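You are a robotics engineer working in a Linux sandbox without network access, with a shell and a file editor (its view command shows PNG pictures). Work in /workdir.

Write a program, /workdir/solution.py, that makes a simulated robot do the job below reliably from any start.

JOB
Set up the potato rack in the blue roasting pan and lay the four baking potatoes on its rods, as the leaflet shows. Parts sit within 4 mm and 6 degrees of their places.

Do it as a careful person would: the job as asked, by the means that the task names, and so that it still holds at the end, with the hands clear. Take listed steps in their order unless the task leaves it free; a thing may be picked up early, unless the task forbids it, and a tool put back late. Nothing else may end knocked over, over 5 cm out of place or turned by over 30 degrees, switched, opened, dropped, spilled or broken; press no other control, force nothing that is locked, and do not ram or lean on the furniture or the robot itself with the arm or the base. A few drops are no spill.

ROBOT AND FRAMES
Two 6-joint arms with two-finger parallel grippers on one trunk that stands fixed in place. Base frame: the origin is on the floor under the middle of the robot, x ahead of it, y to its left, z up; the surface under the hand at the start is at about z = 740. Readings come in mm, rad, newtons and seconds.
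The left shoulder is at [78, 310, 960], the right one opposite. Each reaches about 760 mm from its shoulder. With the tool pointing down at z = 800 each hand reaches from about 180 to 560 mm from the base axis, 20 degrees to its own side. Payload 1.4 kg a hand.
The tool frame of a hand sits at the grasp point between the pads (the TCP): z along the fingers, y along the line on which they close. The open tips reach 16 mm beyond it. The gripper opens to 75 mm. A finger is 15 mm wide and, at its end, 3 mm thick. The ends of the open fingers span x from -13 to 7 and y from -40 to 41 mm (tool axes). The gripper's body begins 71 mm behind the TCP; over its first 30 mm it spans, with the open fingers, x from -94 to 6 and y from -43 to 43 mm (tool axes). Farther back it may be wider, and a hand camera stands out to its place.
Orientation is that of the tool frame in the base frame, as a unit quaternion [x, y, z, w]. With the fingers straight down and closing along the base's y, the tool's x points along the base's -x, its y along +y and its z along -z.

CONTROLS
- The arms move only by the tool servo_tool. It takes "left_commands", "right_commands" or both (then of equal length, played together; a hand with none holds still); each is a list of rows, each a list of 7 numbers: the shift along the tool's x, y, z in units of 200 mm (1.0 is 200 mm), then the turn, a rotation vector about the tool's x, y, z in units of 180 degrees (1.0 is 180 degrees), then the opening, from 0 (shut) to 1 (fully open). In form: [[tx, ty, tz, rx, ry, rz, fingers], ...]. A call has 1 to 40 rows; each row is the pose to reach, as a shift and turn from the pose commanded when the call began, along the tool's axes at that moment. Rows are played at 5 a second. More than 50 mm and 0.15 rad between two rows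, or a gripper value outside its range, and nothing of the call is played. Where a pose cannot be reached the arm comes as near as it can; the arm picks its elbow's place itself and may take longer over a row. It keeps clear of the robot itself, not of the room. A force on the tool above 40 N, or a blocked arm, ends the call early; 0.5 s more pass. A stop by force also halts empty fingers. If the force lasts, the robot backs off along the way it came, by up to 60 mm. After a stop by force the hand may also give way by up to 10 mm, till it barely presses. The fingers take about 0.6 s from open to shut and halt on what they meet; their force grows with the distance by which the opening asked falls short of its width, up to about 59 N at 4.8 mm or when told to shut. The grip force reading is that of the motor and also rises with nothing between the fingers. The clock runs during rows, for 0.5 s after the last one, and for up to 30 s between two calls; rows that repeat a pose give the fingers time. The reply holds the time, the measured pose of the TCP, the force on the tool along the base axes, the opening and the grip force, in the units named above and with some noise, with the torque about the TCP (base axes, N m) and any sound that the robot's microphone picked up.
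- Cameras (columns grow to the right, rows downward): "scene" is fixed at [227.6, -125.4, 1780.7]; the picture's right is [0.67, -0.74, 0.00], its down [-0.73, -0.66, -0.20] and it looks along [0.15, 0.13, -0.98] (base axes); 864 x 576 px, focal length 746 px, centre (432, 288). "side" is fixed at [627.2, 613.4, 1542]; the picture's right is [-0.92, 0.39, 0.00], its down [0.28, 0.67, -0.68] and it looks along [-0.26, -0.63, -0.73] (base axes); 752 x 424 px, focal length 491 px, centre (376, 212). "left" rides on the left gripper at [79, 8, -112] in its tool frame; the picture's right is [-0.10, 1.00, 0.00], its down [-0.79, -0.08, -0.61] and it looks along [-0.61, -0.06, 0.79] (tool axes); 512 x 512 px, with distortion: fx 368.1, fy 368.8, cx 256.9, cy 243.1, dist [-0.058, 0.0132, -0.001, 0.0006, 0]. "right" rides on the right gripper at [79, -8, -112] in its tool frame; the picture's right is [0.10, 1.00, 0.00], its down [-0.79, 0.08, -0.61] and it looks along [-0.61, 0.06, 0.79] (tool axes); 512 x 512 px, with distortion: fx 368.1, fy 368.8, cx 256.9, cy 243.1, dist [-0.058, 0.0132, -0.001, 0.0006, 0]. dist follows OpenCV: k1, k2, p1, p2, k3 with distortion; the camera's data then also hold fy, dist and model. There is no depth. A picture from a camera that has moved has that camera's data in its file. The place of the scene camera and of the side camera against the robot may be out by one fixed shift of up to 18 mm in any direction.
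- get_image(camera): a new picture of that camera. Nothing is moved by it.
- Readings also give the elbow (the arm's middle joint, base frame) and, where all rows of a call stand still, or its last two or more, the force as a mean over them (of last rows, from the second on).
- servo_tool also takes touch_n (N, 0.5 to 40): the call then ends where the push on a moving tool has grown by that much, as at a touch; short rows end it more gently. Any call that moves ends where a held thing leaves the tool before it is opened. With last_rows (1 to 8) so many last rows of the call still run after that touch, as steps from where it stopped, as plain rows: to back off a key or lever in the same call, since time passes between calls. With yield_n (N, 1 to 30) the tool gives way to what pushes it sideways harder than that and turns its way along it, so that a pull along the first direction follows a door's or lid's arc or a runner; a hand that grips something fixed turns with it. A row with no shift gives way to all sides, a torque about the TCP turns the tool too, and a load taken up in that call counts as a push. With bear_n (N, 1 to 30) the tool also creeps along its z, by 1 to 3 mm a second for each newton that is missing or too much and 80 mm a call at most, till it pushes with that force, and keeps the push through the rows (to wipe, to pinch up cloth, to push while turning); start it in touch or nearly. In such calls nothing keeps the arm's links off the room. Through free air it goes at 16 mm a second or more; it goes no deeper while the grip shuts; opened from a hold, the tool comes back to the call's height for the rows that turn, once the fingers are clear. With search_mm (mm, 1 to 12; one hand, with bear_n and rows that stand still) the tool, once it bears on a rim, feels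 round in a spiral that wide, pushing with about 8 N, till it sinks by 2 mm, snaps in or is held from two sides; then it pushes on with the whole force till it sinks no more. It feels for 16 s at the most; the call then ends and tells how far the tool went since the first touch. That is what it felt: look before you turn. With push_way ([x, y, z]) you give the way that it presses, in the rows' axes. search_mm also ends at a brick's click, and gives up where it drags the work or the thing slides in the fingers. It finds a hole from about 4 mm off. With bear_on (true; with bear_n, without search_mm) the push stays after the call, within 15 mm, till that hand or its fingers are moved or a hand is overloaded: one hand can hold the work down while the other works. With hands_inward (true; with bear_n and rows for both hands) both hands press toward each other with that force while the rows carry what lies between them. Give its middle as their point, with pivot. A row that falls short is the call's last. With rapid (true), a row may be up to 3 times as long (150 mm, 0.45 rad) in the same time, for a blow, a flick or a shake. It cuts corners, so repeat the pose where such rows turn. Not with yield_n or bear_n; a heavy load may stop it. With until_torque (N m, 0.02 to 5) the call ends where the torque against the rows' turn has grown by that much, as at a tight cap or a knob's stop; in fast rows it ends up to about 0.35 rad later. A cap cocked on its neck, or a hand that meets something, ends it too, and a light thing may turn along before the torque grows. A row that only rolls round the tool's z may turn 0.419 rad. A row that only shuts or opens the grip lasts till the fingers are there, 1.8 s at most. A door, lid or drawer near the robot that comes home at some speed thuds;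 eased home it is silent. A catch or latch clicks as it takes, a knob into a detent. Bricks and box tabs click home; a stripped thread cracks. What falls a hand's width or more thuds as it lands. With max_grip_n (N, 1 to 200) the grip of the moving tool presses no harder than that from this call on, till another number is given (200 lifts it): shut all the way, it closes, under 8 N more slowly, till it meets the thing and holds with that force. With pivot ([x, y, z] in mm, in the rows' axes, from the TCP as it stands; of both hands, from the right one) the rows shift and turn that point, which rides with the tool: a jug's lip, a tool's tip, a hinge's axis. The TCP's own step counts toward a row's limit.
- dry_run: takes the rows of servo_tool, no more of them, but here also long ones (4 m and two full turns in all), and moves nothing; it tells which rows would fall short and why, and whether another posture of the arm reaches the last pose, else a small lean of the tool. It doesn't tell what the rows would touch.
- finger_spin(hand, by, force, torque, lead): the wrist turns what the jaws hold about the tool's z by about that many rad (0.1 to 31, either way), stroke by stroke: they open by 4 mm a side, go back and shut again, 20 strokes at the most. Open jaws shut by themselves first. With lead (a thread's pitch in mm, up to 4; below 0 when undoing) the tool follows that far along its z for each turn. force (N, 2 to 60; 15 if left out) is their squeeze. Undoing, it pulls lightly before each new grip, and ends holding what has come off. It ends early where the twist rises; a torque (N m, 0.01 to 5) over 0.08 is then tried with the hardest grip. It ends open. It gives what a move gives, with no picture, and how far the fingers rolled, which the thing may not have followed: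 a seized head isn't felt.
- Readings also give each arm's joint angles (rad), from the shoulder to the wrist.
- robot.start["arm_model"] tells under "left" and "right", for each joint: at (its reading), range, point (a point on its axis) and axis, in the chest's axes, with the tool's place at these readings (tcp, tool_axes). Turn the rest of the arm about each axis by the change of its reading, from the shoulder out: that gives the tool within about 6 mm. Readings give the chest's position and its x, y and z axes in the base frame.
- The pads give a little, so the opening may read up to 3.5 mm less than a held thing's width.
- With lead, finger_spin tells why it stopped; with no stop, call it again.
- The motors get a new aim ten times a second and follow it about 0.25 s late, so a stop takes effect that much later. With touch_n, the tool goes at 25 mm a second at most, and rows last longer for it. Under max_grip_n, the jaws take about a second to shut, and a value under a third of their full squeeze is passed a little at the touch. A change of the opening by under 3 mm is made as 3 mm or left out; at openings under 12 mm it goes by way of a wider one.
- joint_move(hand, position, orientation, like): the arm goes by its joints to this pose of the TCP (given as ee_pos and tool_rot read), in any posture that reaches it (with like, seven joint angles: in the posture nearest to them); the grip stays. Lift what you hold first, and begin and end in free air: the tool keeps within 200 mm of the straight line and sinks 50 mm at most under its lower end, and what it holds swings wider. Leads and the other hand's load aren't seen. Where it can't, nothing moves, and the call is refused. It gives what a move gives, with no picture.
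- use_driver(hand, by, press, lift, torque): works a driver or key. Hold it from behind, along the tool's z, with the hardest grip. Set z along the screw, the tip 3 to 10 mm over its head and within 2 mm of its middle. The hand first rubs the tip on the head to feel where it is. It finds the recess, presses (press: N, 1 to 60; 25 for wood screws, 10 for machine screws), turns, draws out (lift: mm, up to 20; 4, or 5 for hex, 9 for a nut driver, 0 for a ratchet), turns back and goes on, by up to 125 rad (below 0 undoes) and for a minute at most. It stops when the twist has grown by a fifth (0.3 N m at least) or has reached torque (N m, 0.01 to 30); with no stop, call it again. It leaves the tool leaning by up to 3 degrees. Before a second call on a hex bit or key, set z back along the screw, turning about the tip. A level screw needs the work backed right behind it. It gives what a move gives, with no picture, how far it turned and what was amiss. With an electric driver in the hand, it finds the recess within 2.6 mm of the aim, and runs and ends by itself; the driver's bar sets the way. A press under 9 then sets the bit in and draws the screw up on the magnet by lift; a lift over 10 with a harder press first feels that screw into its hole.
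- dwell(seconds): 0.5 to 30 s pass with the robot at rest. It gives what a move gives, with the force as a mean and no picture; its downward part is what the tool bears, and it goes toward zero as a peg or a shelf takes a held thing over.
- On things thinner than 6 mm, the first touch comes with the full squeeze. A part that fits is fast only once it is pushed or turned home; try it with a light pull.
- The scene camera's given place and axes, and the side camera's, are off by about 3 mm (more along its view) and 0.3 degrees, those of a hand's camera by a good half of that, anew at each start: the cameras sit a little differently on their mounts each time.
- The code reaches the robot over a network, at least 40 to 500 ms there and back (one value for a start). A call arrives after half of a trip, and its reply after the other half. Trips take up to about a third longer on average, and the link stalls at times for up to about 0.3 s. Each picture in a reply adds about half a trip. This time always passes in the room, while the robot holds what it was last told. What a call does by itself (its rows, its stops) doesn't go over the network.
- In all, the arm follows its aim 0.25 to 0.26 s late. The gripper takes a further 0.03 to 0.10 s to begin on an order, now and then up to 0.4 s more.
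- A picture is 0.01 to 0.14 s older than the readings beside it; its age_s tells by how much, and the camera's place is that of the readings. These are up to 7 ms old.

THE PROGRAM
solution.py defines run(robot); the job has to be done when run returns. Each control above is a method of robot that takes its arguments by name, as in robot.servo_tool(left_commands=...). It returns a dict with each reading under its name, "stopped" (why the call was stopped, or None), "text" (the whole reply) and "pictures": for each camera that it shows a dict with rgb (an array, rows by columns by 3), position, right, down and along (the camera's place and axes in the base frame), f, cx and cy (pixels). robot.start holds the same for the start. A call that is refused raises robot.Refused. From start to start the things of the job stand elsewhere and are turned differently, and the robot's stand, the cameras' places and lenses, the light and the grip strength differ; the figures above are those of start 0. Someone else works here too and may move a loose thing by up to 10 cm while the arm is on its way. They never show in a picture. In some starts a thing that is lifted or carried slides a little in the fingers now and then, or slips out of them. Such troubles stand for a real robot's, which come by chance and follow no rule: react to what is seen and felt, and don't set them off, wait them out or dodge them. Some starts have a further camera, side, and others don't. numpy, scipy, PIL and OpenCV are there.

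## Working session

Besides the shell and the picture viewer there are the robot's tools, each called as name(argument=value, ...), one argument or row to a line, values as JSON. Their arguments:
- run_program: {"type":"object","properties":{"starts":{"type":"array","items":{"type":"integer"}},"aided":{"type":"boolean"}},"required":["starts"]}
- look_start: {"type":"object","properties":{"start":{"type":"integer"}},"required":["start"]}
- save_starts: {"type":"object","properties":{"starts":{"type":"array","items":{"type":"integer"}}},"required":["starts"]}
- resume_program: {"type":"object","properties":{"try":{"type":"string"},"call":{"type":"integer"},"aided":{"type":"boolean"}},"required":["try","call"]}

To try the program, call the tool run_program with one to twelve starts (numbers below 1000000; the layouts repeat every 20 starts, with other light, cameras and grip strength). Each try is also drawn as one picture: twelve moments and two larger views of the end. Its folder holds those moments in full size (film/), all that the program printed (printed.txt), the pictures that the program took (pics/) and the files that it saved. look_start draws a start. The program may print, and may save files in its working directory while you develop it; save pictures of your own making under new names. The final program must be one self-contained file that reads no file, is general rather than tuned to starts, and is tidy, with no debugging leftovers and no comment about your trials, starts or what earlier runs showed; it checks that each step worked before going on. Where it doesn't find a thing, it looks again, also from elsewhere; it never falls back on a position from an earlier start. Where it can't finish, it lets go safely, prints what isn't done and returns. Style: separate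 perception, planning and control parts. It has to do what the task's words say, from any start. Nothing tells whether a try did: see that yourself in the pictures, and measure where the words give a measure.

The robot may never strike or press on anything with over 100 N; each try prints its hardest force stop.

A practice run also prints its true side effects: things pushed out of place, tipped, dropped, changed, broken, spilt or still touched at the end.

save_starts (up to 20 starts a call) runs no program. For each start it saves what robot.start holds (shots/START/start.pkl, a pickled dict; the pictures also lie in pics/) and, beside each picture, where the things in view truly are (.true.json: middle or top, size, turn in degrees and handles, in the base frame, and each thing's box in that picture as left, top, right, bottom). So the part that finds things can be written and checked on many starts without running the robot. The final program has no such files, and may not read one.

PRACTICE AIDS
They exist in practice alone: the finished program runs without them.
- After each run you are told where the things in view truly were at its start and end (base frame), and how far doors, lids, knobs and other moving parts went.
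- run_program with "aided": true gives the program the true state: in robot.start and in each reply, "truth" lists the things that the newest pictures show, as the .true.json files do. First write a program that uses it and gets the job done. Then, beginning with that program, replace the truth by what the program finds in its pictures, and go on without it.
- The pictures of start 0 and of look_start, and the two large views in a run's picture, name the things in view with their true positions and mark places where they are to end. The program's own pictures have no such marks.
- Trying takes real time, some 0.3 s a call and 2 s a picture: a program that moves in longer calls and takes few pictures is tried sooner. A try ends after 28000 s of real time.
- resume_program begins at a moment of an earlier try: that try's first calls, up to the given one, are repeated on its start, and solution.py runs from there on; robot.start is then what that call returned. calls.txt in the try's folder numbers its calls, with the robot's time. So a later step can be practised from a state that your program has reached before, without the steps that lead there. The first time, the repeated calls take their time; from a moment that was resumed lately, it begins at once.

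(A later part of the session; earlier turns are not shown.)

```bash
cd /workdir && cat src/25_things.py
```

```text
class Coloured(Convex):
    """A blue (hue 1) or brown (hue -1) thing, told from what is round it by its colour."""

    def __init__(self, vertices, hue, least):
        super().__init__(vertices)
        self.hue, self.least = hue, least

    def colour_edge(self, view, pixels, normals, reach):
        """Where the colour ends, roughly, and the profiles in which that was found."""
        offsets, colours = view.profiles(pixels, normals, reach + 5)
        tint = self.hue * blueness(gaussian_filter1d(colours, 1.0, axis=1))
        rough, _, k = peaks(-slope(tint, 1.5) * (np.abs(offsets) <= reach), offsets)
        i = np.arange(len(k))
        inner, outer = (i, np.maximum(k - 7, 0)), (i, np.minimum(k + 7, len(offsets) - 1))
        ok = (tint[inner] - tint[outer] > 0.22) & (tint[inner] > self.least) & (tint[outer] < self.least + 0.05)
        return offsets, linear(colours), np.abs(offsets - rough[:, None]) < 2.6, inner, outer, ok

    def match(self, view, pixels, normals, reach):
        offsets, light, near, inner, outer, ok = self.colour_edge(view, pixels, normals, reach)
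        own, other = light[inner], unit(light[outer])
        amount = np.einsum("ijk,ik->ij", light, own - other * (own * other).sum(1, keepdims=True))
        return peaks(-slope(amount) * near, offsets)[0], ok


class Wooden(Coloured):
    """A brown thing that is made up of boxes."""

    def __init__(self, *boxes):
        super().__init__(np.vstack([corners(*box) for box in boxes]), -1, 0.25)
        self.boxes = boxes

    def edges(self, eye, spacing):
        parts = []
        for box in self.boxes:
            points, tangents = Convex(corners(*box)).edges(eye, spacing)
            beyond, keep = points + 400 * unit(points - eye), np.ones(len(points), bool)
            for other in self.boxes:
                if other is not box:
                    keep &= ~behind_box(beyond, eye, *other)
            parts.append(np.c_[points, tangents][keep])
        return np.hsplit(np.vstack(parts), 2)


class PanRim(Coloured):
    """The pan's outline where it is the rim; lower down, the glossy wall mirrors the table."""

    def edges(self, eye, spacing):
        points, tangents = super().edges(eye, spacing)
        return points[points[:, 2] > 24], tangents[points[:, 2] > 24]

    def match(self, view, pixels, normals, reach):
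        offsets, light, near, _, _, ok = self.colour_edge(view, pixels, normals, reach)
        found, rise, k = peaks(slope(light[..., 0]) * near, offsets)
        before, after, beyond = (light[np.arange(len(k)), np.clip(k + n, 0, len(offsets) - 1), 0] for n in (-4, 3, 6))
        return found, ok & (rise > 1.0) & (beyond > 1.25 * before) & (beyond > 0.8 * after)


class PostTops(Shape):
    """The tops of the posts that form the pan's slots: lighter than what is round them."""

    covers = tuple(((x - 3.5, -135, 0), (x + 3.5, 135, 28.5)) for x in (-83, 83))

    def __init__(self):
        loops = []
        for sx, sy, inner in itertools.product((1, -1), (1, -1), (99.4, 113.4)):
            (x0, x1), (y0, y1) = sorted([sx * 66.9, sx * 84]), sorted([sy * inner, sy * (inner + 7.05)])
            loops.append([(x, y, POST_TOP) for x, y in ((x0, y0), (x0, y1), (x1, y1), (x1, y0))])
        starts, ends = np.reshape(loops, (-1, 3)), np.roll(loops, -1, 1).reshape(-1, 3)
        self.starts, self.ends = starts + unit(ends - starts), ends - unit(ends - starts)

    def edges(self, eye, spacing):
        return along_lines(self.starts, self.ends, eye, 0.7 * spacing)[:2]

    def match(self, view, pixels, normals, reach):
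        reach = min(reach, 5)
        offsets, colours = view.profiles(pixels, normals, reach + 2, along=1)
        light = colours.mean(2)
        _, fall, k = peaks(-slope(light) * closeness(offsets, reach), offsets)
        found, _, _ = peaks(-slope(linear(light)) * (np.abs(offsets - offsets[k, None]) < 1.6), offsets)
        return found, (fall > 2.0) & (blueness(colours[np.arange(len(k)), k]) > 0.2)


class Plate(Shape):
    """A notched plate. Its frame is at the middle of its foot, with x along it and z up."""

    def __init__(self):
        outline = [(-80, 0), (-80, 49), (-77.4, 52)]
        for x in NOTCHES:
            outline += [(x - 7.2, 52), (x - 4.6, 49), (x - 4.6, 40), (x + 4.6, 40), (x + 4.6, 49), (x + 7.2, 52)]
        outline += [(77.4, 52), (80, 49), (80, 0)]
        self.corners = np.array([(x, 0, z) for x, z in outline], float)
        self.sides = np.roll(self.corners, -1, 0) - self.corners
        self.outward = unit(np.cross(self.sides, [0, 1, 0]))
        self.vertices = corners((-80, -2.5, 0), (80, 2.5, 52))
        limits = np.r_[-80, np.ravel([(x - 4.6, x + 4.6) for x in NOTCHES]), 80].reshape(-1, 2)
        self.covers = (((-79.7, -2.3, 0.3), (79.7, 2.3, 39.8)),) + tuple(
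            ((a + 0.2, -2.3, 30), (b - 0.2, 2.3, 48.8)) for a, b in limits) + tuple(
            ((a + 2.8, -2.3, 30), (b - 2.8, 2.3, 51.8)) for a, b in limits)

    def edges(self, eye, spacing):
        shown = ((eye - self.corners) * self.outward).sum(1) > 0
        half, starts, ends = np.array([0, 2.5, 0]), [], []
        for side in (1, -1):
            which = shown | (side * eye[1] > 2.5)
            starts.append(self.corners[which] + side * half)
            ends.append(starts[-1] + self.sides[which])
        which = shown | np.roll(shown, 1)
        starts.append(self.corners[which] - 0.7 * half)
        ends.append(self.corners[which] + 0.7 * half)
        return along_lines(np.vstack(starts), np.vstack(ends), eye, 0.7 * spacing)[:2]


class PlateEdgeOn(Plate):
    """A plate as a hand sees it from in line with it: its near end and its top."""

    def edges(self, eye, spacing):
        points, tangents = super().edges(eye, spacing)
        keep = (points[:, 0] < -79.9) | (points[:, 2] > 48.9)
        return points[keep], tangents[keep]

    def search(self, view, T, pivot, distance, turn):
        """Slides and turns the plate in its own plane till the steps of its top lie on edges."""
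        points, tangents = self.edges(apply(inv(T), view.eye), 2e-3)
        points = np.unique(points[np.abs(tangents[:, 1]) > 0.9].round(2) * [1, 0, 1], axis=0)
        points = points[~np.any([behind_box(points, apply(inv(T), view.eye), *box) for box in self.covers], 0)]
        light = cv2.GaussianBlur(np.log(view.image.mean(2) + 20), (0, 0), sigmaX=1.5, sigmaY=0.7)
        strength = np.minimum(np.abs(np.gradient(light, axis=0)), 0.07) * view.free
        steps = np.arange(-distance, distance + 0.1, 0.4)
        moves = np.array([(x, 0, z) for x in steps for z in steps])
        best = (-np.inf, T)
        for angle in np.arange(-turn, turn + 0.1, 0.4):
            turned = shift(*pivot) @ pose(rot_y(angle)) @ shift(*-np.asarray(pivot, float))
            score = view.sample(view.project(apply(T, apply(turned, points) + moves[:, None])), strength).sum(1)
            score = score * (1 - 0.004 * norm(moves, axis=1) - 0.004 * abs(angle))
            if score.max() > best[0]:
                best = (score.max(), T @ shift(*moves[score.argmax()]) @ turned)
        return best[1]


class PlateTop(Plate):
    """What shows of a plate above the pan's rim."""

    def edges(self, eye, spacing):
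        points, tangents = super().edges(eye, spacing)
        return points[points[:, 2] > 30], tangents[points[:, 2] > 30]


class RodShaft(Shape):
    """The shaft of a rod over the blue pan, but for its underside, which mirrors the pan.

    The rod's frame is at its middle, with x along it and z up.
    """

    def edges(self, eye, spacing):
        distance = np.hypot(eye[1], eye[2])
        angles = np.arctan2(eye[2], eye[1]) + np.array([1, -1]) * np.arccos(min(1.0, 4 / distance))
        touches = np.c_[np.zeros(2), 4 * np.cos(angles), 4 * np.sin(angles)]
        reach = np.array([[102.0, 0, 0], [-102.0, 0, 0]])
        shown = touches[:, 2] >= min(-1.3, touches[:, 2].max())
        return along_lines((touches + reach)[shown], (touches - reach)[shown], eye, 1.5 * spacing)[:2]

    def match(self, view, pixels, normals, reach):
        if reach < 5:
            return super().match(view, pixels, normals, reach)
        offsets, colours = view.profiles(pixels, normals, reach + 2)
        found, rise, _ = peaks(slope(blueness(colours), 2.0) * (np.abs(offsets) <= reach), offsets)
        return found, rise > 0.04


class Placed(Shape):
    """A shape as a part of a larger thing."""

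    def __init__(self, shape, T):
        self.shape, self.pose = shape, T

    def find(self, view, T, reach):
        sought, points, pixels, normals = self.shape.find(view, T @ self.pose, reach)
        return sought, apply(self.pose, points), pixels, normals


class Masked(Shape):
    """A shape that is looked for in its own copy of a view, of which more is blanked out."""

    def __init__(self, shape, view):
        self.shape, self.view = shape, view

    def find(self, view, T, reach):
        return self.shape.find(self.view, T, reach)


class RodHead(Convex):
    def __init__(self, end):
        t = np.linspace(0, 2 * np.pi, 24, endpoint=False)
        super().__init__(np.vstack([np.c_[np.full(24, end * x), r * np.cos(t), r * np.sin(t)]
                                    for x, r in ((116, 6.9), (116.2, 7), (121, 7), (122, 6))]))
        self.covers = (((-116, -4.5, -4.5), (116, 4.5, 4.5)),)

    def edges(self, eye, spacing):
        return super().edges(eye, 0.6 * spacing)


def fit_held_rod(view, T):
    """Finds a rod in the fingers of the hand that took the picture, by its two heads.

    The near head is close to the camera. The far one is the first bright ridge along the shaft,
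    in the slit between the fingers.
    """
    head, doubt = RodHead(-1), spread(1.5, 1, 1.5, 0.01, 0.01, 0.01)
    sight = unit(([-119, 0, 0] - apply(inv(T), view.eye)) * [1, 0, 1])
    grid = itertools.product(np.arange(-8, 8.1, 2), np.arange(-2.8, 2.9, 0.35), np.arange(-12, 12.1, 0.35))
    moves = np.array(list(grid)) @ [sight, [0, 1, 0], np.cross(sight, [0, 1, 0])]
    scores = head.scores(view, T, moves) * (1 - 0.01 * norm(moves, axis=1))
    T = fit_shape([head], [view], T @ shift(*moves[scores.argmax()]), doubt, (4, 3, 2)).pose
    poses = [T @ shift(-119, 0, 0) @ pose(rot_y(angle)) @ shift(119, 0, 0) for angle in np.arange(11, -8, -0.1)]
    pixels = view.project([[apply(P, (119, y, np.sqrt(49 - y * y))) for P in poses]
                           for y in np.array([-1, -2, -3]) * SIDE[view.name]])
    ridge = -gaussian_filter1d(np.log(view.sample(pixels).mean((0, 2)) + 20), 2.5, order=2)
    if ridge.max() < 0.008:
        return Fit(T)
    first = np.argmax(ridge > 0.008)
    return fit_shape([head], [view], poses[first + ridge[first:first + 12].argmax()], doubt, (3, 2))


class Skin(Shape):
    """The speckles on one potato, learnt from pictures in which its pose is known."""

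    STEP, HALF = 0.5, 9

    def __init__(self):
        self.centres, self.normals = potato_vertices(420), potato_normals(420)
        across = unit(np.cross(self.normals, [0.1, 0.2, 1.0]))
        self.axes = np.stack([across, np.cross(self.normals, across)], 1)
        self.patches, self.clearness = {}, np.zeros(len(self.centres))

    def learn(self, view, T):
        """Keeps the patches that this view shows more clearly than any before."""
        clearness = self._clearness(view, T)
        for k in np.flatnonzero(clearness > 1.3 * self.clearness):
            self.patches[k], self.clearness[k] = self._patch(view, T, k, self.HALF), clearness[k]

    def _clearness(self, view, T):
        sight = apply(inv(T), view.eye) - self.centres
        square = (unit(sight) * self.normals).sum(1)
        rims = self.centres[:, None] + self.HALF * self.STEP * np.concatenate([self.axes, -self.axes], 1)
        shown = (square > 0.5) & view.shows(view.project(apply(T, rims))).all(1)
        return shown * square / np.maximum(norm(sight, axis=1), 120)

    def _patch(self, view, T, k, half):
        """A square of the skin, laid flat and with the shading taken out."""
        steps = self.STEP * np.arange(-half, half + 1)
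        places = self.centres[k] + np.stack(np.meshgrid(steps, steps), -1) @ self.axes[k]
        patch = view.sample(view.project(apply(T, places)), view.light)
        return np.clip(patch - cv2.GaussianBlur(patch, (0, 0), 4.0), -0.08, 0.08)

    def find(self, view, T, reach):
        sought, found = np.flatnonzero(self._clearness(view, T) * self.clearness), []
        far = int(np.ceil(reach / self.STEP * norm(T[:3, 3] - view.eye) / view.focal[0])) + 1
        offsets = self.STEP * np.arange(-far, far + 1)
        for k in sought:
            patch = self._patch(view, T, k, self.HALF + far)
            score = cv2.matchTemplate(patch, self.patches[k], cv2.TM_CCOEFF_NORMED)
            row, column = np.unravel_index(score.argmax(), score.shape)
            if score[row, column] > 0.55 and 0 < row < 2 * far and 0 < column < 2 * far:
                place = self.centres[k] + peaks(np.array([score[row], score[:, column]]), offsets)[0] @ self.axes[k]
                found += [np.r_[self.centres[k], place, normal] for normal in np.eye(2)]
        points, places, normals = np.hsplit(np.reshape(found, (-1, 8)), [3, 6])
        return 2 * len(sought), points, view.project(apply(T, places)), normals


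class Potato:
    """One potato: its pose, its skin and, once it lies on the rods, its place there."""

    def __init__(self, T):
        self.pose, self.place, self.skin = T, None, Skin()
        self.fits = False

    @property
    def known(self):
        return bool(self.skin.patches)

    @property
    def on_rack(self):
        return self.pose[2, 3] > TABLE_Z + 45

    @property
    def vertices(self):
        return apply(self.pose, POTATO.vertices)

    def recognise(self, view, others):
        """Finds it by its outline alone, whichever way round and up it lies, and learns its skin."""
        outline = [Masked(POTATO, self._apart(view, others))]
        for rolls, doubt, share in (([POTATO_ROLL], spread(10, 10, 2, 0.3, 0.3, 10), 0.8),
                                    ([POTATO_ROLL, -15, 165, 195], spread(10, 10, 3, 10, 4, 10), 0.55)):
            guesses = [level(self.pose) @ pose(rot_z(yaw) @ rot_x(roll)) for yaw in (0, 180) for roll in rolls]
            fit = max((fit_shape(outline, [view], T, doubt, (30, 20, 12, 8, 5, 3, 2)) for T in guesses),
                      key=lambda fit: fit.count)
            if fit.good(40, share):
                self.pose = fit.pose
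                self.skin.learn(view, fit.pose)
                return True
        return False

    def follow(self, view, others, T, doubt):
        """Finds it near a pose by its speckles and its outline; where the speckles don't show, by its outline."""
        outline = Masked(POTATO, self._apart(view, others))
        view = self._apart(view, [other for other in others
                                  if norm(other.pose[:3, 3] - view.eye) < norm(T[:3, 3] - view.eye)])
        rough = fit_shape([outline], [view], T, np.minimum(doubt, spread(20, 20, 20, 1, 2, 20)), (30, 20, 12, 8, 5))
        starts = [rough.pose @ pose(rot_x(roll)) for roll in (0, 10, -10, 20, -20, 30, -30)]
        starts.insert(rough.good(40, 0.6), T)
        fits = []
        for start in starts:
            start = fit_shape([self.skin], [view], start, spread(1.5, 1.5, 1.5, 6, 3, 3), (12, 6)).pose
            fit = fit_shape([self.skin, outline], [view], T, doubt, (5, 3, 2), start)
            if fit.good(40, 0.3) and fit_shape([self.skin], [view], fit.pose, doubt / 100, (2,)).good(12, 0.3):
                self.pose = fit.pose
                return True
            fits.append(fit)
        best = max(fits, key=lambda fit: fit.count)
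        if not fit_shape([outline], [view], best.pose, doubt / 100, (3,)).good(30, 0.45):
            return False
        self.pose = best.pose
        return True

    @staticmethod
    def _apart(view, others):
        for other in others:
            view = view.without(other.vertices, 10)
        return view


def corners(low, high):
    return np.array(list(itertools.product(*zip(low, high))), float)


def pan_vertices():
    loops = []
    for t in np.linspace(0, np.pi / 2, 4):
        c, s = 1 - np.cos(t), 1 - np.sin(t)
        for inset, z in ((2.5 * c, 28 - 2.5 * s), (1.2 + 6.4 * c, 6.4 * s)):
            for k, (sx, sy) in enumerate([(1, 1), (-1, 1), (-1, -1), (1, -1)]):
                a = (k + np.linspace(0, 1, 7)) * np.pi / 2
                loops.append(np.c_[sx * 72.6 + (12.4 - inset) * np.cos(a),
                                   sy * 122.6 + (12.4 - inset) * np.sin(a), np.full(7, z)])
    return np.vstack(loops)


def potato_vertices(count=1500):
    """A potato, with x along it and y across its width: an ellipsoid scaled by a polynomial."""
    k = np.arange(count) + 0.5
    x, turn = 1 - 2 * k / count, k * np.pi * (3 - 5 ** 0.5)
    u = np.c_[x, np.sqrt(1 - x * x) * np.cos(turn), np.sqrt(1 - x * x) * np.sin(turn)]
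    powers = [(i, j, n - i - j) for n in (7, 8) for i in range(n + 1) for j in range(n + 1 - i)]
    scale = sum(c * np.prod(u ** p, axis=1) for c, p in zip(POTATO_TERMS, powers))
    return u * scale[:, None] * [44, 27, 21]


def potato_normals(count):
    points, surface = potato_vertices(count), potato_vertices(3000)
    near = [surface[norm(surface - point, axis=1) < 7] for point in points]
    normals = np.array([np.linalg.svd(patch - patch.mean(0))[2][2] for patch in near])
    return normals * np.sign((normals * points).sum(1, keepdims=True))


PAN_FLOOR, POST_TOP, ROD_SEAT, POTATO_SEAT = 3.5, 24.3, 47.5, 69.4
POTATO_HEIGHT, POTATO_ROLL = 20.3, 13.0
POTATO_AXES = pose(rot_z(0.6) @ rot_y(-1.3) @ rot_x(-0.5))
NOTCHES = (-55, -21, 21, 55)
HOLDER_SLOTS = (-24, 24)
REST_PLACES = (-49.5, -16.5, 16.5, 49.5)
POTATO_TERMS = (
    0.026, 0.001, -0.157, 0.066, -0.064, -0.092, 0.033, 0.001, 0.004, 0.203, -0.228, -0.244, -0.292, -0.110,
    -0.042, -0.128, 0.456, 0.369, -0.316, -0.001, -0.032, 0.079, 0.001, 0.548, 0.063, -0.019, -0.150, 0.460,
    -0.069, 0.050, -0.177, 0.046, -0.040, 0.076, 0.125, 0.024, 0.959, 0.060, 4.534, 0.060, 6.312, 0.108, 3.971,
    0.037, 0.997, -0.047, -0.169, 0.413, 0.430, 0.511, 0.377, 0.159, 0.016, 4.698, 0.105, 12.982, 0.478, 13.149,
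    0.020, 4.208, 0.127, 0.422, -0.033, -0.282, -0.176, 0.050, 7.969, 0.028, 15.637, 0.188, 7.494, 0.289, 0.090,
    0.556, 0.132, 4.524, -0.195, 4.853, -0.151, -0.064, 0.907)

PAN_OUTLINE = Coloured(pan_vertices(), 1, 0.25)
PAN = (PanRim(pan_vertices(), 1, 0.25), PostTops())
HOLDER = (Wooden(((-38, -88, 0), (38, 88, 18))).covered(((x - 5, -83, 18), (x + 5, 83, 61)) for x in HOLDER_SLOTS),)
REST = (Wooden(((-74.8, -65.5, 0), (74.8, 65.5, 7)), *(((x - 5.3, -63.6, 7), (x + 5.3, 63.6, 22)) for x in (-65, 65)))
        .covered(((-125, y - 6.5, 17), (125, y + 6.5, 27)) for y in REST_PLACES),)
PLATE_EDGE_ON = PlateEdgeOn()
POTATO = Coloured(potato_vertices(), -1, 0.25)


class TopView:
    """A picture laid flat on a level, for finding things by their colour and outline."""

    CELL = 2.5

    def __init__(self, view, low, high, z):
        self.view, self.z = view, z
        xs, ys = (np.arange(a, b, self.CELL) for a, b in zip(low, high))
        self.places = np.stack(np.meshgrid(xs, ys, [z], indexing="ij"), -1)[:, :, 0]
        pixels = view.project(self.places)
        self.known = view.shows(pixels) & ((self.places - view.eye) @ view.pose[:3, 2] > 20)
        self.tint = blueness(view.sample(pixels, cv2.GaussianBlur(view.image, (0, 0), 0.8)))

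    def footprint(self, vertices, T, size):
        """The cells that a convex thing hides, in a square of that size round its place."""
        points = apply(T, vertices)
        eye = self.view.eye if self.view.name in HANDS else T[:3, 3] + [0, 0, 1e4]
        flat = eye + (points - eye) * ((self.z - eye[2]) / np.minimum(points[:, 2] - eye[2], -1))[:, None]
        cells = ((flat - T[:3, 3])[:, 1::-1] / self.CELL + size // 2) * 16
        mask = np.zeros((size, size), np.uint8)
        return cv2.fillConvexPoly(mask, cv2.convexHull(cells.astype(np.int32)), 1, shift=4)

    def scores(self, shape, z, yaws):
        """For each cell the best agreement (up to 1) of the shape's outline there, and its yaw."""
        colour = np.clip((shape.hue * self.tint - 0.2) / 0.08, -1, 1).astype(np.float32)
        if shape.covers:
            colour = cv2.morphologyEx(colour, cv2.MORPH_CLOSE, cv2.getStructuringElement(cv2.MORPH_ELLIPSE, (7, 7)))
        colour *= self.known
        size = 2 * int(np.abs(shape.vertices[:, :2]).max() * 1.3 / self.CELL + 16) + 1
        middle, brush = self.places.mean((0, 1)), cv2.getStructuringElement(cv2.MORPH_ELLIPSE, (9, 9))
        best, best_yaw = np.full(colour.shape, -1.0), np.zeros(colour.shape)
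        for yaw in yaws:
            T = flat_pose(middle[0], middle[1], z, yaw)
            body = self.footprint(shape.vertices, T, size)
            inner, outer = body - cv2.erode(body, brush), cv2.dilate(body, brush) - body
            kernel = (inner / max(inner.sum(), 1) - outer / max(outer.sum(), 1)).astype(np.float32) / 2
            score = cv2.filter2D(colour, -1, kernel, borderType=cv2.BORDER_CONSTANT)
            best_yaw[score > best] = yaw
            best = np.maximum(best, score)
        return best, best_yaw

    def search(self, shape, z, yaws, count=1, apart=50.0, allowed=None):
        """The best places of a shape, as (score, pose), no nearer to each other than `apart`."""
        score, yaw = self.scores(shape, z, yaws)
        if allowed is not None:
            score[~allowed(self.places)] = -1
        found = []
        for _ in range(count):
            cell = np.unravel_index(score.argmax(), score.shape)
            found.append((score[cell], flat_pose(*self.places[cell][:2], z, yaw[cell])))
            score[norm(self.places - self.places[cell], axis=2) < apart] = -1
        return found
```

```bash
cd /workdir && cat src/10_geometry.py src/20_view.py
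```

```text
"""Sets up the potato rack in the roasting pan and lays the four potatoes on its rods.

The file has four parts: geometry, perception, planning and control. The job itself is at
the end. Lengths are in mm; poses are 4 x 4 matrices.
"""
import collections
import contextlib
import copy
import itertools

import cv2
import numpy as np
from numpy.linalg import inv, norm
from scipy.linalg import block_diag
from scipy.ndimage import gaussian_filter1d
from scipy.spatial.transform import Rotation

# ======================================================================================
# GEOMETRY
# ======================================================================================

DEG = np.pi / 180
HANDS = ("left", "right")
SIDE = {"left": 1, "right": -1}
TABLE_Z = 740.0
DOWN = np.diag([-1.0, 1.0, -1.0])


def unit(v):
    v = np.asarray(v, float)
    return v / (norm(v, axis=-1, keepdims=True) + 1e-12)


def rot(vector):
    return cv2.Rodrigues(np.asarray(vector, float))[0]


def rotvec(matrix):
    return Rotation.from_matrix(matrix[:3, :3]).as_rotvec()


def rot_x(degrees):
    return rot([degrees * DEG, 0, 0])


def rot_y(degrees):
    return rot([0, degrees * DEG, 0])


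def rot_z(degrees):
    return rot([0, 0, degrees * DEG])


def pose(rotation=np.eye(3), position=(0, 0, 0)):
    T = np.eye(4)
    T[:3, :3], T[:3, 3] = rotation, position
    return T


def shift(x, y, z):
    return pose(position=(x, y, z))


def flat_pose(x, y, z, yaw):
    return pose(rot_z(yaw), (x, y, z))


def from_twist(twist):
    return pose(rot(twist[3:]), twist[:3])


def to_twist(T):
    return np.r_[T[:3, 3], rotvec(T)]


def apply(T, points):
    return np.asarray(points, float) @ T[:3, :3].T + T[:3, 3]


def heading(T):
    return np.arctan2(T[1, 0], T[0, 0]) / DEG


def spread(x, y, z, roll, pitch, yaw):
    """Standard deviations of a pose, in mm and degrees along its own axes."""
    return np.array([x, y, z, roll * DEG, pitch * DEG, yaw * DEG])


def facing(T, direction):
    """Of the two poses of a thing that is alike at both ends, the one whose x points this way."""
    return T if T[:3, 0] @ np.asarray(direction, float) >= 0 else T @ pose(rot_z(180))


def upright(T, direction):
    """Of the four poses of a thing that is alike on both sides too, the one that also has its z up."""
    return facing(T if T[2, 2] >= 0 else T @ pose(rot_x(180)), direction)


class Chain:
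    """Kinematics of one arm, over its six real joints."""

    JOINTS = [0, 1, 3, 4, 5, 6]

    def __init__(self, start, hand):
        model, chest = start["arm_model"][hand], np.array(start["chest position"])
        self.at = np.array(model["at"])[self.JOINTS]
        self.range = np.array(model["range"])[self.JOINTS]
        self.points = np.array(model["point"])[self.JOINTS] + chest
        self.axes = unit(np.array(model["axis"])[self.JOINTS])
        axes = Rotation.from_matrix(np.array(model["tool_axes"]).T).as_matrix()
        self.tool = pose(axes, np.array(model["tcp"]) + chest)

    def frames(self, q):
        """The tool's pose and each joint's point and axis."""
        R, p, points, axes = np.eye(3), np.zeros(3), [], []
        for point, axis, angle in zip(self.points, self.axes, q - self.at):
            points.append(R @ point + p)
            axes.append(R @ axis)
            turn = rot(axis * angle)
            p, R = p + R @ (point - turn @ point), R @ turn
        return pose(R, p) @ self.tool, np.array(points), np.array(axes)

    def forward(self, q):
        return self.frames(q)[0]

    def jacobian(self, q, frame):
        """How a frame that rides on the tool moves with each joint, along its own axes."""
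        _, points, axes = self.frames(q)
        R = frame[:3, :3]
        return np.vstack([(np.cross(axes, frame[:3, 3] - points) @ R).T, (axes @ R).T])

    def inverse(self, T, seed):
        """The joint angles for a pose, or None if it is out of reach."""
        q, best = np.array(seed, float), np.inf
        for step in range(60):
            F, points, axes = self.frames(q)
            error = np.r_[T[:3, 3] - F[:3, 3], 200 * rotvec(T[:3, :3] @ F[:3, :3].T)]
            size = norm(error)
            if size < 0.03:
                return q
            if step > 8 and size > 0.98 * best:
                break
            best = min(best, size)
            J = np.vstack([np.cross(axes, F[:3, 3] - points).T, 200 * axes.T])
            change = np.linalg.solve(J.T @ J + 10 * np.eye(6), J.T @ error)
            q = q + change * min(1.0, 0.4 / np.abs(change).max())
            q = np.clip(q, self.range[:, 0], self.range[:, 1])
            q[2] = max(q[2], 0.28)
        return None


# ======================================================================================
# PERCEPTION
# ======================================================================================

def blueness(colours):
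    return np.log((colours[..., 2] + 8) / (colours[..., 0] + 8))


def white_balanced(rgb):
    """The picture with its colour cast taken out, judged by the things in it that are about grey."""
    image = rgb.astype(np.float32)
    few = image[::6, ::6].reshape(-1, 3)
    grey = few[(np.abs(blueness(few) - 0.05) < 0.22) & (few[:, 1] > 60) & (few.max(1) < 245)]
    if len(grey) > 50:
        image *= np.median(grey[:, 1:2] / grey, axis=0)
    return image


class View:
    """One picture, with its lens and the pose that the camera is believed to have."""

    FINGER = np.array([(7, 0, 17), (7, 3, 17), (-4, 0, 17), (-4, 3, 17), (6, 27, -52), (6, 33, -71),
                       (6, 0, -71), (-68, 0, -71), (-68, 27, -71)], float)

    def __init__(self, name, picture):
        self.name, self.rgb = name, picture["rgb"]
        self.image = white_balanced(self.rgb)
        self.light = cv2.GaussianBlur(np.log(self.image.mean(2) + 20), (0, 0), 0.9)
        self.height, self.width = self.rgb.shape[:2]
        axes = np.array([picture["right"], picture["down"], picture["along"]]).T
        self.given = pose(Rotation.from_matrix(axes).as_matrix(), picture["position"])
        self.pose = self.given
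        self.focal = np.array([picture["f"], picture.get("fy", picture["f"])], float)
        self.centre = np.array([picture["cx"], picture["cy"]], float) - 0.5
        self.dist = np.array(picture.get("dist", np.zeros(5)), float)
        self.free = np.ones((self.height, self.width), bool)
        self.joints = self.slack = self.mount = None

    def ride(self, joints, slack, mount, opening):
        """Notes where a hand's camera was, and blanks out the hand's own fingers and body."""
        self.joints, self.slack, self.mount = joints, slack, mount
        hidden = np.zeros(self.free.shape, np.uint8)
        for side in (1, -1):
            finger = (self.FINGER + [0, opening / 2, 0]) * [1, side, 1]
            pixels = self.project(apply(self.pose @ inv(mount), finger))
            cv2.fillConvexPoly(hidden, cv2.convexHull(np.round(pixels).astype(np.int32)), 1)
        hidden[int(0.69 * self.height):] = 1
        self.free = cv2.dilate(hidden, np.ones((15, 15), np.uint8)) == 0

    def with_hand(self):
        """The same view with the fingers not blanked out, for what lies between them."""
        other = copy.copy(self)
        other.free = self.free.copy()
        other.free[:int(0.7 * self.height)] = True
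        return other

    def without(self, points, margin=5):
        """The same view with the convex hull of these points blanked out."""
        other = copy.copy(self)
        points = points[(points - self.eye) @ self.pose[:3, 2] > 10]
        if len(points) > 2:
            hull = cv2.convexHull(np.clip(self.project(points), -9999, 9999).astype(np.int32))
            hidden = cv2.fillConvexPoly(np.zeros(self.free.shape, np.uint8), hull, 1)
            other.free = self.free & (cv2.dilate(hidden, np.ones((2 * margin + 1,) * 2, np.uint8)) == 0)
        return other

    @property
    def eye(self):
        return self.pose[:3, 3]

    def project(self, points):
        X = (np.asarray(points, float) - self.eye) @ self.pose[:3, :3]
        depth = np.maximum(X[..., 2], 1e-3)
        x, y = X[..., 0] / depth, X[..., 1] / depth
        k1, k2, p1, p2, k3 = self.dist
        r2 = np.minimum(x * x + y * y, 2.0)
        gain = 1 + r2 * (k1 + r2 * (k2 + r2 * k3))
        bent = [x * gain + 2 * p1 * x * y + p2 * (r2 + 2 * x * x),
                y * gain + p1 * (r2 + 2 * y * y) + 2 * p2 * x * y]
        return np.stack(bent, -1) * self.focal + self.centre

    def rays(self, pixels):
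        K = np.array([[self.focal[0], 0, self.centre[0]], [0, self.focal[1], self.centre[1]], [0, 0, 1]])
        flat = cv2.undistortPoints(np.asarray(pixels, float).reshape(-1, 1, 2), K, self.dist).reshape(-1, 2)
        return np.c_[flat, np.ones(len(flat))] @ self.pose[:3, :3].T

    def on_level(self, pixels, z):
        rays = self.rays(pixels)
        return self.eye + rays * ((z - self.eye[2]) / rays[:, 2])[:, None]

    def sample(self, pixels, image=None):
        """Picture values at a two-dimensional array of pixel places."""
        image = self.image if image is None else image
        return cv2.remap(image, pixels.astype(np.float32), None, cv2.INTER_LINEAR,
                         borderMode=cv2.BORDER_REPLICATE)

    def shows(self, pixels, margin=3):
        """Which pixel places lie in the picture and are not behind the camera's own hand."""
        u, v = pixels[..., 0], pixels[..., 1]
        inside = (u > margin) & (v > margin) & (u < self.width - 1 - margin) & (v < self.height - 1 - margin)
        rows = np.clip(np.round(v), 0, self.height - 1).astype(int)
        columns = np.clip(np.round(u), 0, self.width - 1).astype(int)
        return inside & self.free[rows, columns]

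    def profiles(self, pixels, normals, reach, along=2):
        """Colours across edges: the offsets in pixels, and one row of colours for each edge."""
        offsets = np.arange(-reach, reach + 0.01, 0.5)
        lines = pixels[:, None] + normals[:, None] * offsets[None, :, None]
        tangents = np.c_[-normals[:, 1], normals[:, 0]][:, None]
        rows = [self.sample(lines + tangents * k) for k in range(-along, along + 1)]
        return offsets, np.mean(rows, 0)


def linear(colours):
    """Picture values made proportional to light, in which blur leaves an edge in its place."""
    return 255 * (np.maximum(colours, 0) / 255) ** 2.2


def slope(rows, blur=1.0):
    return np.gradient(gaussian_filter1d(rows, blur, axis=1), 0.5, axis=1)


def closeness(offsets, reach):
    return np.exp(-0.5 * (offsets / reach) ** 2) * (np.abs(offsets) <= reach)


def peaks(rows, offsets):
    """Place, height and index of the highest value in each row."""
    k = np.clip(rows.argmax(1), 1, len(offsets) - 2)
    i = np.arange(len(rows))
    a, b, c = rows[i, k - 1], rows[i, k], rows[i, k + 1]
    return offsets[k] + 0.5 * np.clip(0.5 * (a - c) / np.minimum(a - 2 * b + c, -1e-6), -1, 1), b, k


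def behind_box(points, eye, low, high):
    rays = points - eye + 1e-9
    a, b = (np.asarray(low) - eye) / rays, (np.asarray(high) - eye) / rays
    enter, leave = np.minimum(a, b).max(1), np.maximum(a, b).min(1)
    return (enter < leave) & (enter < 1) & (leave > 0)


class Shape:
    """A thing's edges, and how they are told in a picture.

    `covers` are boxes in its own frame that hide what lies behind them.
    """

    covers = ()

    def covered(self, boxes):
        other = copy.copy(self)
        other.covers = self.covers + tuple(boxes)
        return other

    def edges(self, eye, spacing):
        """Points and tangents of the edges that show from a place in the thing's own frame.

        The cross product of the tangent and the line of sight points out of the thing.
        """
        raise NotImplementedError

    def match(self, view, pixels, normals, reach):
        """How far along its normal each edge is found, and whether it is found at all."""
        offsets, colours = view.profiles(pixels, normals, reach + 2)
        strength = norm(slope(colours), axis=2)
        rough, _, k = peaks(strength * closeness(offsets, reach), offsets)
        found, _, _ = peaks(norm(slope(linear(colours)), axis=2) * (np.abs(offsets - rough[:, None]) < 1.8), offsets)
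        return found, strength[np.arange(len(k)), k] > 5.0

    def find(self, view, T, reach):
        """How many points are looked for; and of those found, the points, their pixels and normals."""
        points, pixels, normals = self.outline(view, T)
        if not len(points):
            return 0, points, pixels, normals
        offsets, ok = self.match(view, pixels, normals, reach)
        return len(points), points[ok], (pixels + normals * offsets[:, None])[ok], normals[ok]

    def scores(self, view, T, moves):
        """How well the edges lie on those of a picture (0 to 1), for each shift in the thing's frame."""
        points, _, normals = self.outline(view, T, 5.0)
        if not len(points):
            return np.zeros(len(moves))
        light = cv2.GaussianBlur(np.log(view.image + 20), (0, 0), 1.0)
        places = view.project(apply(T, points + moves[:, None]))
        down, right = (view.sample(places, np.gradient(light, axis=k)) for k in (0, 1))
        nx, ny = normals[:, :1], normals[:, 1:]
        strength = (np.abs(right * nx + down * ny) - np.abs(right * ny - down * nx)).max(2)
        return (np.clip(strength / 0.05, 0, 1) * view.shows(places)).mean(1)

    def outline(self, view, T, spacing=4.0):
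        """The edges in a picture: points in the thing's frame, their pixels and their normals."""
        eye = apply(inv(T), view.eye)
        points, tangents = self.edges(eye, spacing / view.focal[0])
        pixels = view.project(apply(T, points))
        steps = view.project(apply(T, points + 0.1 * tangents)) - pixels
        ahead = (apply(T, points) - view.eye) @ view.pose[:3, 2] > 15
        keep = ahead & view.shows(pixels) & (norm(steps, axis=1) > 1e-3)
        for low, high in self.covers:
            keep &= ~behind_box(points, eye, low, high)
        steps = unit(steps[keep])
        return points[keep], pixels[keep], np.c_[steps[:, 1], -steps[:, 0]]


class Fit:
    """A fitted pose, with the number and share of edge points that agree with it.

    `information` and `measured` tell what the pictures alone say of the pose.
    """

    def __init__(self, T, count=0, share=0.0, information=np.zeros((6, 6)), measured=None):
        self.pose, self.count, self.share = T, count, share
        self.information, self.measured = information, measured

    def good(self, count, share):
        return self.count >= count and self.share >= share


def fit_shape(shapes, views, guess, doubt, reaches=(6, 4, 3, 2), start=None):
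    """Moves a shape until its edges lie on those of the pictures.

    It is held near the guess by `doubt`: standard deviations, or a covariance.
    """
    prior = np.diag(doubt ** -2.0) if doubt.ndim == 1 else inv(doubt)
    T = guess if start is None else start
    probes = np.diag([0.01] * 3 + [1e-4] * 3)
    for reach in reaches:
        found, expected = [], 0
        for view, shape in itertools.product(views, shapes):
            sought, *matches = shape.find(view, T, reach)
            expected += sought
            found.append((view, *matches))
        if sum(len(f[1]) for f in found) < 6:
            return Fit(T)

        def misses(at):
            return np.concatenate([((v.project(apply(at, p)) - m) * n).sum(1) for v, p, m, n in found])

        r = misses(T)
        J = np.array([(misses(T @ from_twist(p)) - r) / p.sum() for p in probes]).T
        for scale in (1.0, 0.5, 0.25, 0.2):
            weights = 1 / (1 + (r / max(0.5, scale * reach)) ** 2) / max(1.0, 0.2 * reach) ** 2
            information = J.T @ (J * weights[:, None])
            pull = J.T @ (weights * r) + prior @ to_twist(inv(guess) @ T)
            T = T @ from_twist(-np.linalg.solve(information + prior, pull))
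            r = misses(T)
    count = int((np.abs(r) < 1.2).sum())
    alone = -np.linalg.solve(information + 1e-3 * prior, J.T @ (weights * r))
    return Fit(T, count, count / expected, information, T @ from_twist(alone))


def along_lines(starts, ends, eye, spacing):
    """Points on straight edges, evenly spread as seen from the eye; and the edge of each."""
    a, b = starts - eye, ends - eye
    angles = np.arccos(np.clip((unit(a) * unit(b)).sum(1), -1, 1))
    total = np.r_[0, np.cumsum(angles)]
    marks = np.arange(spacing / 2, total[-1], spacing)
    k = np.searchsorted(total, marks, "right") - 1
    t = (marks - total[k]) / angles[k]
    near, far = norm(a[k], axis=1) * np.sin(t * angles[k]), norm(b[k], axis=1) * np.sin((1 - t) * angles[k])
    t = (near / (near + far))[:, None]
    return starts[k] * (1 - t) + ends[k] * t, unit(ends - starts)[k], k


class Convex(Shape):
    """A convex thing, of which the silhouette is used."""

    def __init__(self, vertices):
        self.vertices = np.asarray(vertices, float)

    def edges(self, eye, spacing):
        rays = unit(self.vertices - eye)
        ahead = unit(rays.min(0) + rays.max(0))
        across = unit(np.cross(ahead, [0.3, 0.5, 0.8]))
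        flat = rays @ np.c_[across, np.cross(ahead, across)] / np.maximum(rays @ ahead, 0.02)[:, None]
        hull = self.vertices[cv2.convexHull((1000 * flat).astype(np.float32), returnPoints=False).ravel()]
        return along_lines(hull, np.roll(hull, -1, 0), eye, spacing)[:2]
```

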